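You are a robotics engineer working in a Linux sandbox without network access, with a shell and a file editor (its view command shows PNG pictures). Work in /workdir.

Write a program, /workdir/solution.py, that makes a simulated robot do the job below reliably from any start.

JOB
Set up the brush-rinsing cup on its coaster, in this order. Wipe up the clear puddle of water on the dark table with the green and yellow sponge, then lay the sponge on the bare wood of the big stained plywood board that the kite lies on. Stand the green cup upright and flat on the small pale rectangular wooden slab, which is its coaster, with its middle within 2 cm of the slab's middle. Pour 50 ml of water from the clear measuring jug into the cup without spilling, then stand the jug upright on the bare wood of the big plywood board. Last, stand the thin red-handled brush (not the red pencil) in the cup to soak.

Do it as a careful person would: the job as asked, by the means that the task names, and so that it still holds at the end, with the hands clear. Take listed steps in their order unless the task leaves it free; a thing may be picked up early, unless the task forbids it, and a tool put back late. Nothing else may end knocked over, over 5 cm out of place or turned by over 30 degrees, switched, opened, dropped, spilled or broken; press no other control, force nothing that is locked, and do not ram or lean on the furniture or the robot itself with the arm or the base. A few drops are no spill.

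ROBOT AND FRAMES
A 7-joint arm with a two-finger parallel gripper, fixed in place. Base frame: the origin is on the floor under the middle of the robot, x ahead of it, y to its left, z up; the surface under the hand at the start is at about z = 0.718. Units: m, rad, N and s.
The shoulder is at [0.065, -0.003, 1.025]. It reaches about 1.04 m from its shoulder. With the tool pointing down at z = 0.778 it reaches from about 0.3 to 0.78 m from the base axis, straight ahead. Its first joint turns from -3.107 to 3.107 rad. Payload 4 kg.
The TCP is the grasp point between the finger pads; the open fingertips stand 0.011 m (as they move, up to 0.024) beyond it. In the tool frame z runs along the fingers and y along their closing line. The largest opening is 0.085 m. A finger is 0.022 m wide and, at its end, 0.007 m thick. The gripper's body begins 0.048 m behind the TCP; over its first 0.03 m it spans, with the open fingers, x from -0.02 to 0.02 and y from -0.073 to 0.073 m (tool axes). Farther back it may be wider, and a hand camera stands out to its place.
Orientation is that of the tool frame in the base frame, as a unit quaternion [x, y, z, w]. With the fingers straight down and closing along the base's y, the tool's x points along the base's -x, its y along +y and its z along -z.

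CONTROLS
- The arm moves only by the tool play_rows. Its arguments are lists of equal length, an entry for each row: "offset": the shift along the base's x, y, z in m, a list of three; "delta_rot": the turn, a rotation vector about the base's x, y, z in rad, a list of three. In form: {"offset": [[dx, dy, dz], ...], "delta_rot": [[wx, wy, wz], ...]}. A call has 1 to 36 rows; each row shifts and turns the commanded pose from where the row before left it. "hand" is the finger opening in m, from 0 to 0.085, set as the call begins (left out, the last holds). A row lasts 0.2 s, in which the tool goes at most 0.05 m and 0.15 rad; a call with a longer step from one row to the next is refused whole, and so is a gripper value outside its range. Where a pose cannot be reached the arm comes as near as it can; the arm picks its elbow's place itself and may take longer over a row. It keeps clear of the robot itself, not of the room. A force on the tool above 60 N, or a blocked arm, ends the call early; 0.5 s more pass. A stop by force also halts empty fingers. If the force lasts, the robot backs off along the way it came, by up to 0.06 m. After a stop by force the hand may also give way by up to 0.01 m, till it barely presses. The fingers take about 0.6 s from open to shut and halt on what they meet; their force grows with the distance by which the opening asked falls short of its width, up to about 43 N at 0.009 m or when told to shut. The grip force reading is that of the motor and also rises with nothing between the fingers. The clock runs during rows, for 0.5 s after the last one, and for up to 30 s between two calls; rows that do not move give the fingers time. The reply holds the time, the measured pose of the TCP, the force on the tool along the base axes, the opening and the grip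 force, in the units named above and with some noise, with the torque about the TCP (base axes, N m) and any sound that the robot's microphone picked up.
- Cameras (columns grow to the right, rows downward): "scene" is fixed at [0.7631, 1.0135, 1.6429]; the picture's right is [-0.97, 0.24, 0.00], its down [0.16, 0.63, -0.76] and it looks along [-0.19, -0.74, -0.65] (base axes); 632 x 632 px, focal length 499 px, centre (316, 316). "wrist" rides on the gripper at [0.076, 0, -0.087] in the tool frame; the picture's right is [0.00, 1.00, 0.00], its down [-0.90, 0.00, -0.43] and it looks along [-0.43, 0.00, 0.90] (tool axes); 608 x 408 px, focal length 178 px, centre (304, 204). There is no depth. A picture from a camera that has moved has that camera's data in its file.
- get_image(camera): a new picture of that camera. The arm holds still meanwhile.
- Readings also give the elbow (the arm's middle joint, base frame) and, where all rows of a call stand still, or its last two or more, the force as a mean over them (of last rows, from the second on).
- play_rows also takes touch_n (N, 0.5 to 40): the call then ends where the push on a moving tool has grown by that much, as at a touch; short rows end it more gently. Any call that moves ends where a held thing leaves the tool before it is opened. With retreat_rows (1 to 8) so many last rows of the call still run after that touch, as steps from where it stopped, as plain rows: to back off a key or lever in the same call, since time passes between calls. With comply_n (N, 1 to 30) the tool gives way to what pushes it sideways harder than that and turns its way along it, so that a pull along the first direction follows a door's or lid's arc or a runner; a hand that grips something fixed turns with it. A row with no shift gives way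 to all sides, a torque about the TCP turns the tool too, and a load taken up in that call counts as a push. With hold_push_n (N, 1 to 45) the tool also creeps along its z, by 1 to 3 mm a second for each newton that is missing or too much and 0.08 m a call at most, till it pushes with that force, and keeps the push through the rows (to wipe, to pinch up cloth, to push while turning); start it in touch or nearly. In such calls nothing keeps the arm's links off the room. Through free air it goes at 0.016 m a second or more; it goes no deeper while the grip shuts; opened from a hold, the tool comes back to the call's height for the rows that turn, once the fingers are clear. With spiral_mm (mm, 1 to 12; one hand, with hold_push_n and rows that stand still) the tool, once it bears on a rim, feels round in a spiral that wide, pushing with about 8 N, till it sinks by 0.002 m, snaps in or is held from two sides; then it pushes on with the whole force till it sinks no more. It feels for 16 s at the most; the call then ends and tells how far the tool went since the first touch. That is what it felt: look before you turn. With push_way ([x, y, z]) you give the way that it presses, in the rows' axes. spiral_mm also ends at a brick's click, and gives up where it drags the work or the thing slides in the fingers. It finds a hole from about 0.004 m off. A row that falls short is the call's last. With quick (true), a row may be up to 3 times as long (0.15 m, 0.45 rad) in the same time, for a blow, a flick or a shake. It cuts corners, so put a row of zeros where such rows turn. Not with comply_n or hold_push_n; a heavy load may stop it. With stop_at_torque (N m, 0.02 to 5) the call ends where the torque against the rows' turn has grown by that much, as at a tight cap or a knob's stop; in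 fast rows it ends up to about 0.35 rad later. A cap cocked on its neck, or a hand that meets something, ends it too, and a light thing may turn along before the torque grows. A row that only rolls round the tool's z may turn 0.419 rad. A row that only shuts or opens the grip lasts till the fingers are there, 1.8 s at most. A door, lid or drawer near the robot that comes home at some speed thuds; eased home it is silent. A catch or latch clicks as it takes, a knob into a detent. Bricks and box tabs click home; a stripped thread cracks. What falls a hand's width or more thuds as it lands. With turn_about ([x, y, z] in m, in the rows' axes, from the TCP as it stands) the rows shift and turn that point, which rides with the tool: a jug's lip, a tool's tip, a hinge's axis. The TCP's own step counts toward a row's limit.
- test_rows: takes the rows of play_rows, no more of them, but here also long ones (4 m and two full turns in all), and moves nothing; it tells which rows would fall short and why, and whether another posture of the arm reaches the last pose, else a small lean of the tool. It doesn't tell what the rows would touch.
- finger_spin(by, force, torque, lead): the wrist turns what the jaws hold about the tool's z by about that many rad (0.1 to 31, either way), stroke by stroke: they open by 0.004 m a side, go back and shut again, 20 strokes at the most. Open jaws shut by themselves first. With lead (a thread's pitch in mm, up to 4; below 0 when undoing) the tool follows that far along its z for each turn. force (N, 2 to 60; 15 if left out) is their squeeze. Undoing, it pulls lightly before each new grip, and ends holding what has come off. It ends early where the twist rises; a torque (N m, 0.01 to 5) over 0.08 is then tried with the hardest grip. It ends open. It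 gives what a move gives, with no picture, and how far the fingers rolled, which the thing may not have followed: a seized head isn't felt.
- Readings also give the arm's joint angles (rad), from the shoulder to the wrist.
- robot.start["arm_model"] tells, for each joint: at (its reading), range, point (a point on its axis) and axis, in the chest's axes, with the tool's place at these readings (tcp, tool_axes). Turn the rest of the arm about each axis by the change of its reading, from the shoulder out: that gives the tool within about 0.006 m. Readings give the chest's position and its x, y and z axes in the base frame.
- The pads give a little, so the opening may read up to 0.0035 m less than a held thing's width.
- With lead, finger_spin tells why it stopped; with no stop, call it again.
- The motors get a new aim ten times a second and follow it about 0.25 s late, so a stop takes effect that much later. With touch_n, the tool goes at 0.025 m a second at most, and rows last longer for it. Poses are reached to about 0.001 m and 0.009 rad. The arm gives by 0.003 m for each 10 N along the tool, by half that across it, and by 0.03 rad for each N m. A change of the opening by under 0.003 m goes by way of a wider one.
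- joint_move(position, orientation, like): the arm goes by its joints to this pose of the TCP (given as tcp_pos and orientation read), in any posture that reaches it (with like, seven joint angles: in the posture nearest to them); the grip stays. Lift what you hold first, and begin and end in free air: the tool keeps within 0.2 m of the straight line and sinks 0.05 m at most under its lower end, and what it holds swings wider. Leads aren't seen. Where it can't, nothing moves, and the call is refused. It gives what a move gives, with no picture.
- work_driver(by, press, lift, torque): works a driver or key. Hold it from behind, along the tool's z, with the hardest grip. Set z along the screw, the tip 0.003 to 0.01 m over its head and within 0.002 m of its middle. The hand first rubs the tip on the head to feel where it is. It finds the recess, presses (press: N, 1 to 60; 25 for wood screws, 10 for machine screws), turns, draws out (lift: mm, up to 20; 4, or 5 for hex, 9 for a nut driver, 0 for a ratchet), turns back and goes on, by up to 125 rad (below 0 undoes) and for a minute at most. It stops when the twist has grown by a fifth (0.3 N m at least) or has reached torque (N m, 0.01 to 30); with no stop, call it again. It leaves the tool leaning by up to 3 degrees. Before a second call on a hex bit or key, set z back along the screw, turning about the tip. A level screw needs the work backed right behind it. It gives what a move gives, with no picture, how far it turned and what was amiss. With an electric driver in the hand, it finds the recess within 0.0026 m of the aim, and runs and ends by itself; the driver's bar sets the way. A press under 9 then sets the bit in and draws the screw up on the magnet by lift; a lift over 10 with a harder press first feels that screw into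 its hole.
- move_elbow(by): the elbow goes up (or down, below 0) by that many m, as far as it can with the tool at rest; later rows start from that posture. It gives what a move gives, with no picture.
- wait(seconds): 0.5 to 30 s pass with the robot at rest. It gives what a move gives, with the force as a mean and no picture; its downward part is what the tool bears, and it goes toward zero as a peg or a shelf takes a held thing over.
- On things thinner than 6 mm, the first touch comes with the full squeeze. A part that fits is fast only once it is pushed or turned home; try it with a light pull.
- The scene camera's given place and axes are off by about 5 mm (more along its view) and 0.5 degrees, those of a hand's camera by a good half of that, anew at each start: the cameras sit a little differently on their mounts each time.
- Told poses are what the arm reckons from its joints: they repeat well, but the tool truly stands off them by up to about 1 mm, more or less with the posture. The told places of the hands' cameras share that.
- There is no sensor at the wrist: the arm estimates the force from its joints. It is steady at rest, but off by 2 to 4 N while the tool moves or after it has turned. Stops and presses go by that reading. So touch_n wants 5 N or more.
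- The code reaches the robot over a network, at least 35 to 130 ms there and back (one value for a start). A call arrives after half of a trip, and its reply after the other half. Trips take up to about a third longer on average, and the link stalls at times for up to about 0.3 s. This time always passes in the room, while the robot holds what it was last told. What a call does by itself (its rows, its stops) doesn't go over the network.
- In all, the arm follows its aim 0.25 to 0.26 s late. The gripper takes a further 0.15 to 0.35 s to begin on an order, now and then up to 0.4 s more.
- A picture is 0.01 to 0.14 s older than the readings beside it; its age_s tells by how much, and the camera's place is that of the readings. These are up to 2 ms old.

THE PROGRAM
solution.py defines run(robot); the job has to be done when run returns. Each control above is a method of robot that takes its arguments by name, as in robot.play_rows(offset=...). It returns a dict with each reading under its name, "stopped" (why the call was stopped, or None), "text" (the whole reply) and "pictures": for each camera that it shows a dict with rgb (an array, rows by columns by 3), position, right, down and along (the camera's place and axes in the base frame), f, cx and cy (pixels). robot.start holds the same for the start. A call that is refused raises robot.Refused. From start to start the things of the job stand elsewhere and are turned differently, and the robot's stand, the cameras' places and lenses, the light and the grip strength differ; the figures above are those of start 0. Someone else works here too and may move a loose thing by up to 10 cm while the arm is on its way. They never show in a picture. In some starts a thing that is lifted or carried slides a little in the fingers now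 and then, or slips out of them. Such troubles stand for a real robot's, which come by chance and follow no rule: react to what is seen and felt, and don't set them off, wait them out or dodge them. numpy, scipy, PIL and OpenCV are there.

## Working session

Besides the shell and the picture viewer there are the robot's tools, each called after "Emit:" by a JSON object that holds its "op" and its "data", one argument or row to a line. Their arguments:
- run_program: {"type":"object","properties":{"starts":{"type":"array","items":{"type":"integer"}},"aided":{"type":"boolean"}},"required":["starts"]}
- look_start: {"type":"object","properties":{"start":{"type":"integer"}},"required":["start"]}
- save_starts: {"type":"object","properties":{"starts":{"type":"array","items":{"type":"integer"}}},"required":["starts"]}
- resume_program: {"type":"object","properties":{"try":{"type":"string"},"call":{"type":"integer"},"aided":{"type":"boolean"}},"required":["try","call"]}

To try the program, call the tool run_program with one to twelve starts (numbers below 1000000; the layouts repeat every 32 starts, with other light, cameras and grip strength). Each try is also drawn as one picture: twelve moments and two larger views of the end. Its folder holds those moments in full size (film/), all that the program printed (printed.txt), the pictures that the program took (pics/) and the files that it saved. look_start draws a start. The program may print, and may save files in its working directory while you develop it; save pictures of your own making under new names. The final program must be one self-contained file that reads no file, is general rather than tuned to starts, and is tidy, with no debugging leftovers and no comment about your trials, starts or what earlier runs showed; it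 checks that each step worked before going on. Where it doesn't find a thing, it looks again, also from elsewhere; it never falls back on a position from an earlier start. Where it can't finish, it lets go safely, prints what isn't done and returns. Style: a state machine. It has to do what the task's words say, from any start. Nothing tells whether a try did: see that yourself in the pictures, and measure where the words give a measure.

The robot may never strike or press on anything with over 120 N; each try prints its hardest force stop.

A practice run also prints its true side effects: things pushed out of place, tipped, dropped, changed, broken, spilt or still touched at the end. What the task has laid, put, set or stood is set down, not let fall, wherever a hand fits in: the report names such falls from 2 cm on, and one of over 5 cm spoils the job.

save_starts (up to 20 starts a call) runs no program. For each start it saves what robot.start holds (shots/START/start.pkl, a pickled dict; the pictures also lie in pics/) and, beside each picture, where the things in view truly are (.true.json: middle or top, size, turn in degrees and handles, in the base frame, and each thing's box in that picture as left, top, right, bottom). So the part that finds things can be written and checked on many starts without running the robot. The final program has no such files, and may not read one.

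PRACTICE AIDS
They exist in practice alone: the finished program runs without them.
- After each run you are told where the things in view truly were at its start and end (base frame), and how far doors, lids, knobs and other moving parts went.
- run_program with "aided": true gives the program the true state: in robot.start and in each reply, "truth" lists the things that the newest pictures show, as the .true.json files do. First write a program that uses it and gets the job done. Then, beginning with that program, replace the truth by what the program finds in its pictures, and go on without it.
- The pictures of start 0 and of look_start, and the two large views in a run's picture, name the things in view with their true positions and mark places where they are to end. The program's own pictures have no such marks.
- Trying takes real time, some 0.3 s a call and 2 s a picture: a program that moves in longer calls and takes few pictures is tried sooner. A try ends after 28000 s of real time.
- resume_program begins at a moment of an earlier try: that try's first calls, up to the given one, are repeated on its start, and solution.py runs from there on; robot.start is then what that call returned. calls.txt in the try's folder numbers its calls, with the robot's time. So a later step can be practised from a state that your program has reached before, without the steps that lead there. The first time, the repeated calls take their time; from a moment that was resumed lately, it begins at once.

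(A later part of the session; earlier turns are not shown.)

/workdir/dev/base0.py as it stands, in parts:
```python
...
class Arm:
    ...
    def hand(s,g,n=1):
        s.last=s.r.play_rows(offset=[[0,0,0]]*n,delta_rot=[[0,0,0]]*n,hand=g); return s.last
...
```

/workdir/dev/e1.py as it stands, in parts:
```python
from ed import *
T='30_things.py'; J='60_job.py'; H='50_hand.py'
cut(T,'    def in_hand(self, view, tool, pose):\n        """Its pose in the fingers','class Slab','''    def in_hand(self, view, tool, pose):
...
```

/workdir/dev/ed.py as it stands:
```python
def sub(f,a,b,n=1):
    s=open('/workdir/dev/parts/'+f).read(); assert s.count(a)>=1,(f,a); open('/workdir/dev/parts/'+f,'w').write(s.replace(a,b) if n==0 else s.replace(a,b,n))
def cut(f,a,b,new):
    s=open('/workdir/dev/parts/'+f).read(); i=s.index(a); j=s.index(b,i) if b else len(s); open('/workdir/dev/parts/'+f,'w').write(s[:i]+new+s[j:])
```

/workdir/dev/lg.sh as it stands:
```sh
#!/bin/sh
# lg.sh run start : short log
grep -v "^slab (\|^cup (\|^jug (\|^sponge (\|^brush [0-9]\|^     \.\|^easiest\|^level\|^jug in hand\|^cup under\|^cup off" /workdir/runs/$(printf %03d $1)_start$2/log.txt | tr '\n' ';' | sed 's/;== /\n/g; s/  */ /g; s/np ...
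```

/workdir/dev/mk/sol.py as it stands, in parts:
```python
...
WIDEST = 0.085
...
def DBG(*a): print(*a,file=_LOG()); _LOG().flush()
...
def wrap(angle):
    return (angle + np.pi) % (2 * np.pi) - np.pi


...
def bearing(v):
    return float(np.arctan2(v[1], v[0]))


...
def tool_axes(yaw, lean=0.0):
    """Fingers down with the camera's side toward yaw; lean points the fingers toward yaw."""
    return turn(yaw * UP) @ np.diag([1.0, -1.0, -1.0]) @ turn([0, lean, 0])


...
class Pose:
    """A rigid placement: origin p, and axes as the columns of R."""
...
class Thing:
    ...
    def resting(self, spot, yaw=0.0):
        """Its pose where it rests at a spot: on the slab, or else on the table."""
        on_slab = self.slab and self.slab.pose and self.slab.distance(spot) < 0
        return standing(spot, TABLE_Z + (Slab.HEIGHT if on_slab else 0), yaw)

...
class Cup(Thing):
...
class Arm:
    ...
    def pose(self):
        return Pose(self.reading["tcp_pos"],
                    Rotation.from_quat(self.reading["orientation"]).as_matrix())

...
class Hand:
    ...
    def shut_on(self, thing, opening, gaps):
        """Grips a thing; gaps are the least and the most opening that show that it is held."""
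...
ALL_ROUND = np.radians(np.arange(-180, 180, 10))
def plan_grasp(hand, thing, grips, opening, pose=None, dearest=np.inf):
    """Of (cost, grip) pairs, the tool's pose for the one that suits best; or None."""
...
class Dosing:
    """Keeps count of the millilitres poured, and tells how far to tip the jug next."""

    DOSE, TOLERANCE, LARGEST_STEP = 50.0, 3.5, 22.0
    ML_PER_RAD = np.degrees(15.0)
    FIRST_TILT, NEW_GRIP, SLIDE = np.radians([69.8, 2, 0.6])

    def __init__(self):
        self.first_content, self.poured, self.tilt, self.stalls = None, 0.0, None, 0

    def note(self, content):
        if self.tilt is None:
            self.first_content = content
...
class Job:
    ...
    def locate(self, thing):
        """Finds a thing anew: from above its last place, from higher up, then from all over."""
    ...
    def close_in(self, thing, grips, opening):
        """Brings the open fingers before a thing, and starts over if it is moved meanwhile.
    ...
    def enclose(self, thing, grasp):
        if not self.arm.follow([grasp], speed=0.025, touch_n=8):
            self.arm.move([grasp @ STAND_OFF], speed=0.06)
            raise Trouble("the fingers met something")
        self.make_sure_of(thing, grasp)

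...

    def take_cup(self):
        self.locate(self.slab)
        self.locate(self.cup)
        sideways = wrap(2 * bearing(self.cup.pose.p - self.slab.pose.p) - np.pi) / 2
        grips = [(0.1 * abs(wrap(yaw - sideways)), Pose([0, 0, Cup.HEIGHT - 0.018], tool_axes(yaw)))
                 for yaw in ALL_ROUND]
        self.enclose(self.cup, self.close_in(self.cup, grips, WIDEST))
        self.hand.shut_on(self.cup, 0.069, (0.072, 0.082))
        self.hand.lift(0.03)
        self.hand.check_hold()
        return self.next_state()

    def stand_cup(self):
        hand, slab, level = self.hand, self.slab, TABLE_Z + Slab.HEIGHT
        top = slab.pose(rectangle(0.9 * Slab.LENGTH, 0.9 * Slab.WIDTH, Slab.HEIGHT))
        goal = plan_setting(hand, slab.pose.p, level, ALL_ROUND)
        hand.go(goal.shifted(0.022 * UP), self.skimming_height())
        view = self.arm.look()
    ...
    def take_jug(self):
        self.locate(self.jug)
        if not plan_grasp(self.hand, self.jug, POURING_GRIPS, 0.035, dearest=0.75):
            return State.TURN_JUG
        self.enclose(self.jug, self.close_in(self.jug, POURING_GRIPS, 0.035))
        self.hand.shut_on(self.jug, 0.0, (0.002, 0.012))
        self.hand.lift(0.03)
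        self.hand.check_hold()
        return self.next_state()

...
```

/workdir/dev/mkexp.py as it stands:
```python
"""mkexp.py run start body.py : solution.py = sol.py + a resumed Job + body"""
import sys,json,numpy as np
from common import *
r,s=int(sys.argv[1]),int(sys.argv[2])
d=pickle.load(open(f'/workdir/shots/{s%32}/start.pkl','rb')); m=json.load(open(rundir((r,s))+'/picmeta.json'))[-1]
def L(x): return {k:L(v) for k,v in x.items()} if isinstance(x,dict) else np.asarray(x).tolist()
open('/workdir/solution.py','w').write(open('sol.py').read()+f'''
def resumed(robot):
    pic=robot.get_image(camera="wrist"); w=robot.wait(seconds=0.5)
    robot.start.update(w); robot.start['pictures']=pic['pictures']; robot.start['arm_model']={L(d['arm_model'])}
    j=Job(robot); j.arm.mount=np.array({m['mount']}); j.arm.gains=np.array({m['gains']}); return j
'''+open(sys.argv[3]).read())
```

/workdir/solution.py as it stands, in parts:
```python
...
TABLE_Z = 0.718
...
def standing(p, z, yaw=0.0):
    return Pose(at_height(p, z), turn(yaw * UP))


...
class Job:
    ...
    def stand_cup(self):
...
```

```bash
cd /workdir/dev; cat mk/out.txt; cat > pl.sh <<'EOF'
#!/bin/sh
for d in ../runs/$1_start*; do echo -n "${d##*start}: "; grep "CONTENT\|jug in hand" $d/log.txt | sed 's/np.float64//g; s/jug in hand \[[^,]*,[^,]*, \([^]]*\)\] \[[^,]*, \([^,]*\), \([^]]*\)\] */\1,\2,\3/; s/CONTENT [0-9.]* poured \(.*\) after \(.*\)/[\1@\2]/; s/-0\.0/0/g; s/\.0,/,/g; s/\.0$//; s/\.0SH/SH/; s/SHIFTED/S/' | tr '\n' ' '; echo; done
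EOF
sh pl.sh 025; cat w1.py; python w1.py 023 025
```

```text
0 401 cup [] (0.016, 'pour') 9 (-0.0, 'bowl take_jug') []
0 403 sponge [] (0.016, 'pour') 8 (-0.0, 'bowl take_jug') []
0 404 brush [] (0.016, 'pour') 9 (-0.0, 'bowl take_jug') []
0 405 slab [] (0.016, 'pour') 9 (-0.0, 'bowl take_jug') []
1 406 cup [] (0.04, 'give_up') 5 (0.04, 'bag give_up') ["take the cup: the hand can't get at the cup", 'FAIL']
3 419 brush [] (0.003, 'wipe') 7 (0.007, 'bag take_brush') []
8 442 jug [] (0.005, 'wipe') 15 (0.003, 'bowl take_jug') []
20 504 brush [] (0.005, 'wipe') 9 (0.0, 'jar stand_jug') []
22 511 cup [] (0.016, 'pour') 8 (0.003, 'bowl take_jug') []
22 513 sponge [] (0.005, 'wipe') 8 (0.003, 'bowl take_jug') []
22 514 brush [] (0.005, 'wipe') 8 (0.003, 'bowl take_jug') []
22 515 slab [] (0.011, 'wipe') 9 (0.003, 'bowl take_jug') []
27 537 jug [] (0.005, 'wipe') 10 (0.011, 'bowl take_jug') []
160 runs; longest 20 turn 25 shift 24
44: 2,-2,0 2,-2,0 2,-2,0 [0.0@None] 2,0,0 [21.1@69.8] 2,0,0 [35.4@71.27] 2,0,0 [45.2@71.93] 2,0,0 [50.1@72.13] 4,0,-1.5 
46: 2,0,0 4,0,0 4,0,0 [0.0@None] 4,0,0 [24.6@69.8] 4,0,0 [39.5@71.27] 4,0,0 [50.4@71.74] 4,0,0 
47: 2,-2,0 2,-2,0 2,-2,0 [0.0@None] 2,0,0 [10.1@69.8] 2,0,0 [22.2@71.17] 2,2,0 [34.2@72.63] 2,2,0 [45.9@73.66] 2,0,1.5 [54.8@73.93] 6,2,3S 
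48: 2,0,0 0,0,0 0,0,0 [0.0@None] 0,0,0 [10.9@69.8] 0,2,0 [22.1@71.27] 0,2,0 [31.0@72.71] 0,4,0S [42.0@72.9] 0,4,-1.5 [46.4@72.4] 0,6,0 [46.5@72.33] 0,4,0 
49: 0,0,0 0,0,-1.5 0,0,-1.5 [0.0@None] 0,0,-1.5 [19.2@69.8] 0,0,-1.5 [35.8@71.14] 0,0,-1.5 [48.5@71.9] 0,0,0 
50: 2,0,0 0,-2,0 0,-2,0 [0.0@None] 2,0,-1.5 [21.2@69.8] 0,0,-1.5 [38.0@71.12] 0,0,-1.5 [50.1@71.9] 0,0,-1.5 
51: 0,0,-1.5 0,-2,0 0,-2,0 [0.0@None] 2,0,0 [7.6@69.8] 2,2,0 [17.3@71.27] 2,2,0 [31.1@72.52] 2,4,0S [38.3@73.18] 0,4,0 [46.0@72.43] 0,4,1.5 [46.3@72.7] 0,6,0 [46.1@73.18] 0,6,1.5 [53.4@73.91] 6,8,3S 
52: 2,0,0 2,0,0 2,0,0 [0.0@None] 2,0,0 [15.6@69.8] 2,0,0 [33.3@70.96] 2,0,0 [46.8@72.07] 2,0,0 
from common import *
import sol,sys,re
from sol import *
ims=[]
for d in sorted(sum([glob.glob(f'/workdir/runs/{r}_*') for r in sys.argv[1:]],[])):
    r,s=map(int,re.findall(r'(\d+)_start(\d+)',d)[0]); L=open(d+'/log.txt').read(); V=views((r,s))
    c=np.array([float(x) for x in re.search(r'puddle \d+ \[(.*?)\]',L)[1].split()])
    i=int(re.search(r'== TAKE_CUP.*?pic (\d+)',L,re.S)[1])
    g=Grid.around(c,0.1,0.001)
    b=max(V[:8],key=lambda v:v.covers(g.points(TABLE_Z)[::10,::10])-0.3*apart(v.pose.p,c))
    ims+= [lab(b.colours(g.points(TABLE_Z))[0][:200,:200]*1.3,f'{s} before'),lab(V[i].colours(g.points(TABLE_Z))[0][:200,:200]*1.3,'after')]
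save('a.png',tile(ims,6))
```

View /workdir/dev/a.png

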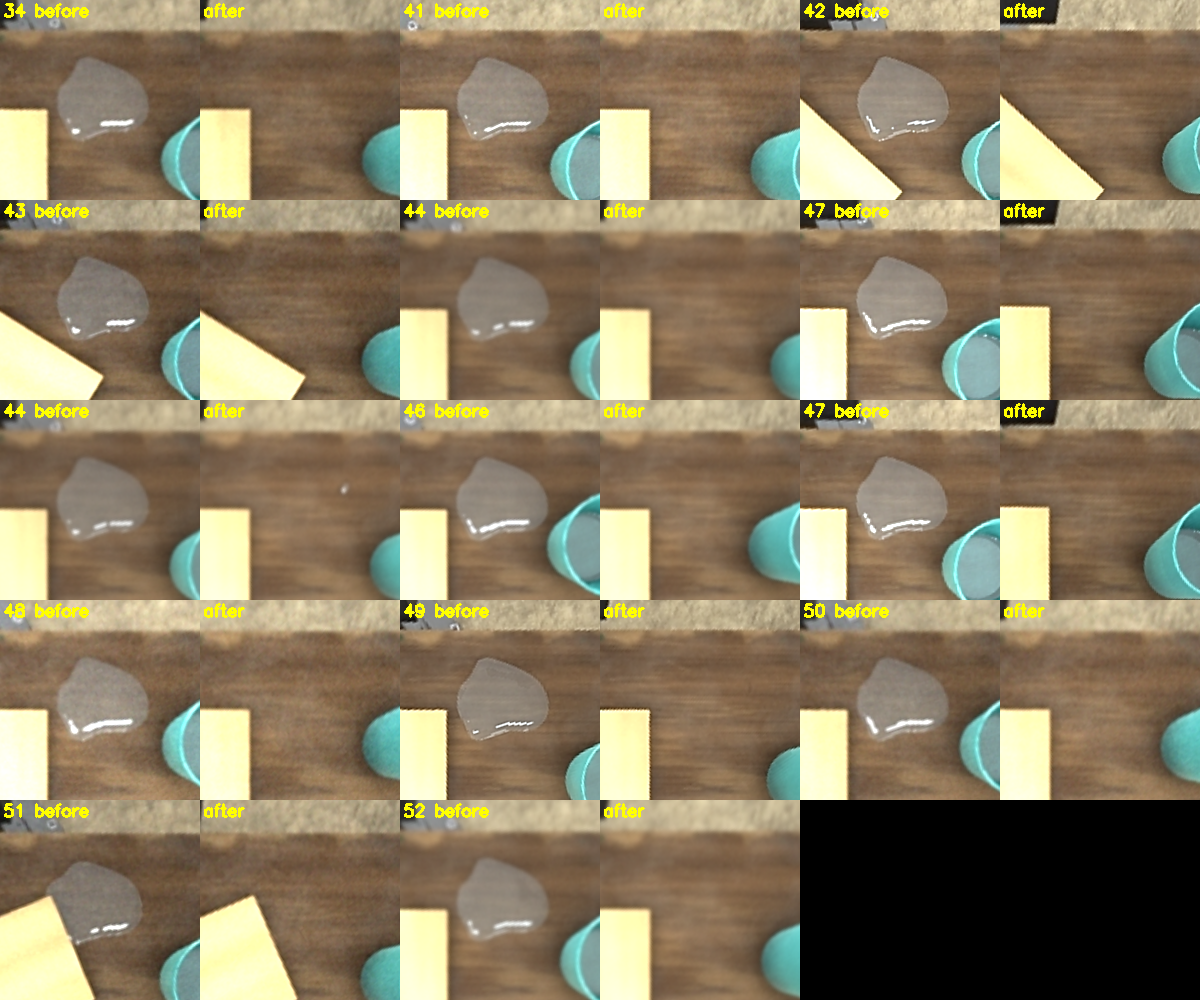

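```bash
cd /workdir/dev; cat > e.py <<'EOF'
from ed import *
cut('60_job.py','    def take_cup','        self.hand.shut_on(self.cup','''    def take_cup(self):
        def grips(lean):
            sideways = wrap(2 * bearing(cup.pose.p - slab.pose.p) - np.pi) / 2
            return [(0.1 * abs(wrap(yaw - sideways)),
                     Pose([0, 0, Cup.HEIGHT - 0.018], tool_axes(yaw, lean))) for yaw in ALL_ROUND]

        def suits_both_ends(lean):
            return all(plan_grasp(self.hand, cup, grips(lean), WIDEST, place, dearest=1.1)
                       for place in (cup.pose, cup.resting(slab.pose.p)))

        cup, slab = self.cup, self.slab
        self.locate(slab)
        self.locate(cup)
        lean = next(filter(suits_both_ends, (0, 0.25, -0.25)), 0)
        DBG("cup lean", lean)
        self.enclose(cup, self.close_in(cup, grips(lean), WIDEST))
''')
sub('60_job.py','self.hand.shut_on(self.cup,','self.hand.shut_on(cup,')
sub('60_job.py','50.0, 3.5, 22.0','50.0, 4.0, 20.0')
sub('60_job.py','np.degrees(15.0)','np.degrees(13.5)')
EOF
python e.py; sh build.sh; cat md.py; timeout 500 python mock.py "[(1,406),(10,255),(0,0),(9,0)]"
sed 's/next(filter(suits_both_ends, (0, 0.25, -0.25)), 0)/0.25 if slab.pose.p[1]>.25 else -0.25/; s/^        self.locate(self.jug)$/        return State.END/' sol.py > ../solution.py; diff sol.py ../solution.py
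```

```text
import mock,sys,numpy as np
from sol import *
s,seed,state=int(sys.argv[1]),int(sys.argv[2]),sys.argv[3]
d,t=mock.load(s); j=mock.J(mock.Robot(d)); j.setup(t,seed); j.MOST_VISITS=int(sys.argv[4]) if len(sys.argv)>4 else 3
w=j.hand.way_to; K=j.arm.kinematics; n=[0]
def way(goal,z):
    r=w(goal,z)
    if j.trace[-1]==state and n[0]<6:
        n[0]+=1; q=K.solve(goal); print('way',bool(r),K.polar(j.arm.pose).round(2),j.arm.joints.round(1),'->',K.polar(goal).round(2),None if q is None else q.round(1),round(z,2),r and K.trace(r,j.arm.joints)[-1].round(1))
    return r
j.hand.way_to=way; j.run(); print({t.name:(t.pose.p[:2].round(2).tolist(),round(t.pose.yaw,1)) for t in j.things})
0 0  [] (0.016, 'pour') 8 (-0.0, 'bowl take_jug') []
4 runs; longest 8 turn 0 shift 0
1941c1941
<         lean = next(filter(suits_both_ends, (0, 0.25, -0.25)), 0)
---
>         lean = 0.25 if slab.pose.p[1]>.25 else -0.25
1975c1975
<         self.locate(self.jug)
---
>         return State.END
```

```bash
cd /workdir/dev; grep -A2 "== TAKE_CUP" ../runs/025_start44/log.txt | cut -c1-80; cat > b.py <<'EOF'
def run(robot):
    j=resumed(robot); j.puddle=1
    j.slab.pose=standing([.35,.2],TABLE_Z); j.cup.pose=standing([.326,.409],TABLE_Z); j.jug.pose=standing([.459,.475],TABLE_Z,np.radians(96))
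    global LEAN
    for LEAN in (0.25,-0.25):
        j.take_cup(); j.stand_cup(); print(j.done, j.cup.pose.p)
EOF
python mkexp.py 25 44 b.py; sed -i 's/next(filter(suits_both_ends, (0, 0.25, -0.25)), 0)/LEAN/' ../solution.py
```

```text
== TAKE_CUP 123.5
     . 57 126.8 [0.2766, 0.1493, 0.9972] F [-2.1, 0.4, 1.1] g 0.0852 0.1 q [0.3,
   pic 19
```

Emit:
{"op": "resume_program", "data": {
  "try": "025_start44",
  "call": 57
}}

```text
start 44: the program ran to its end; ended at 193 s after 48 calls; force stops 0; side effects: none; picture: runs/026_start44/film.png
truly, at the start (base frame, m): sponge middle [0.385, -0.116, 0.734]; plywood work board top [0.91, -0.03, 0.72], turned -90.0 degrees; rinse cup middle [0.326, 0.409, 0.761], turned -72.0 degrees; dye sample board middle [0.35, 0.2, 0.722], turned -90.0 degrees; measuring jug middle [0.461, 0.459, 0.79], turned -84.0 degrees; glue brush middle [0.429, 0.109, 0.721], turned -171.0 degrees; paper offcut middle [0.49, -0.137, 0.72], its own corners [[0.468, -0.098, 0.718], [0.478, -0.15, 0.722], [0.507, -0.18, 0.718], [0.499, -0.076, 0.718]], 100% lying open; paper offcut middle [0.522, -0.103, 0.719], its own corners [[0.5, -0.073, 0.718], [0.469, -0.096, 0.718], [0.558, -0.136, 0.718], [0.555, -0.103, 0.718]], 100% lying open
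truly, at the end (base frame, m): sponge middle [0.7, 0.007, 0.736]; plywood work board top [0.91, -0.03, 0.72], turned -90.0 degrees; rinse cup middle [0.35, 0.199, 0.77], turned -123.0 degrees; dye sample board middle [0.35, 0.2, 0.722], turned -90.0 degrees; measuring jug middle [0.461, 0.459, 0.79], turned -84.0 degrees; glue brush middle [0.429, 0.109, 0.721], turned -171.0 degrees; paper offcut middle [0.522, -0.103, 0.719], its own corners [[0.5, -0.073, 0.718], [0.469, -0.096, 0.718], [0.558, -0.136, 0.718], [0.555, -0.103, 0.718]], 100% lying open; paper offcut middle [0.49, -0.137, 0.72], its own corners [[0.468, -0.098, 0.718], [0.478, -0.15, 0.722], [0.507, -0.18, 0.718], [0.499, -0.076, 0.718]], 100% lying open; paper offcut middle [0.552, -0.07, 0.719], its own corners [[0.532, -0.057, 0.723], [0.535, -0.094, 0.719], [0.567, -0.105, 0.718], [0.568, -0.046, 0.718]], 100% lying open
{<State.STAND_CUP: 'stand the cup on its coaster'>} [0.35177059 0.19691164 0.727     ]
{<State.STAND_CUP: 'stand the cup on its coaster'>} [0.34876044 0.19980811 0.727     ]
```

```bash
cd /workdir/dev; cp sol.py ../solution.py; ./lg.sh 26 44 1500
```

```text
 pic 0; pic 1;cup lean 0.25; pic 2; pic 3;cup unmoved 0.99 0.81 0.2; pic 4;cup unmoved 0.96 0.31 0.1; pic 5;best of [0.78];cup in hand [-1.8, -1.5, 8.9] [-0.1, -0.3, 0.1] SHIFTED; pic 6;best of [0.76];cup in hand [-1.8, -1.4, 2.0] [-0.1, -4.2, 0.2] SHIFTED;touch -0.0008; pic 7;PRINT {<State.STAND_CUP: 'stand the cup on its coaster'>} [0.35177059 0.19691164 0.727 ]; pic 8; pic 9;cup lean -0.25; pic 10; pic 11;cup unmoved 0.94 0.86 0.1; pic 12;cup unmoved 0.9 0.64 0.4; pic 13;best of [0.89];cup in hand [0.1, -0.5, 1.0] [-0.6, 0.7, 0.1] ; pic 14;best of [0.89];cup in hand [0.1, -0.4, 1.0] [-0.5, 0.8, 0.1] ;touch -0.0003; pic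 15;PRINT {<State.STAND_CUP: 'stand the cup on its coaster'>} [0.34876044 0.19980811 0.727 ];
```

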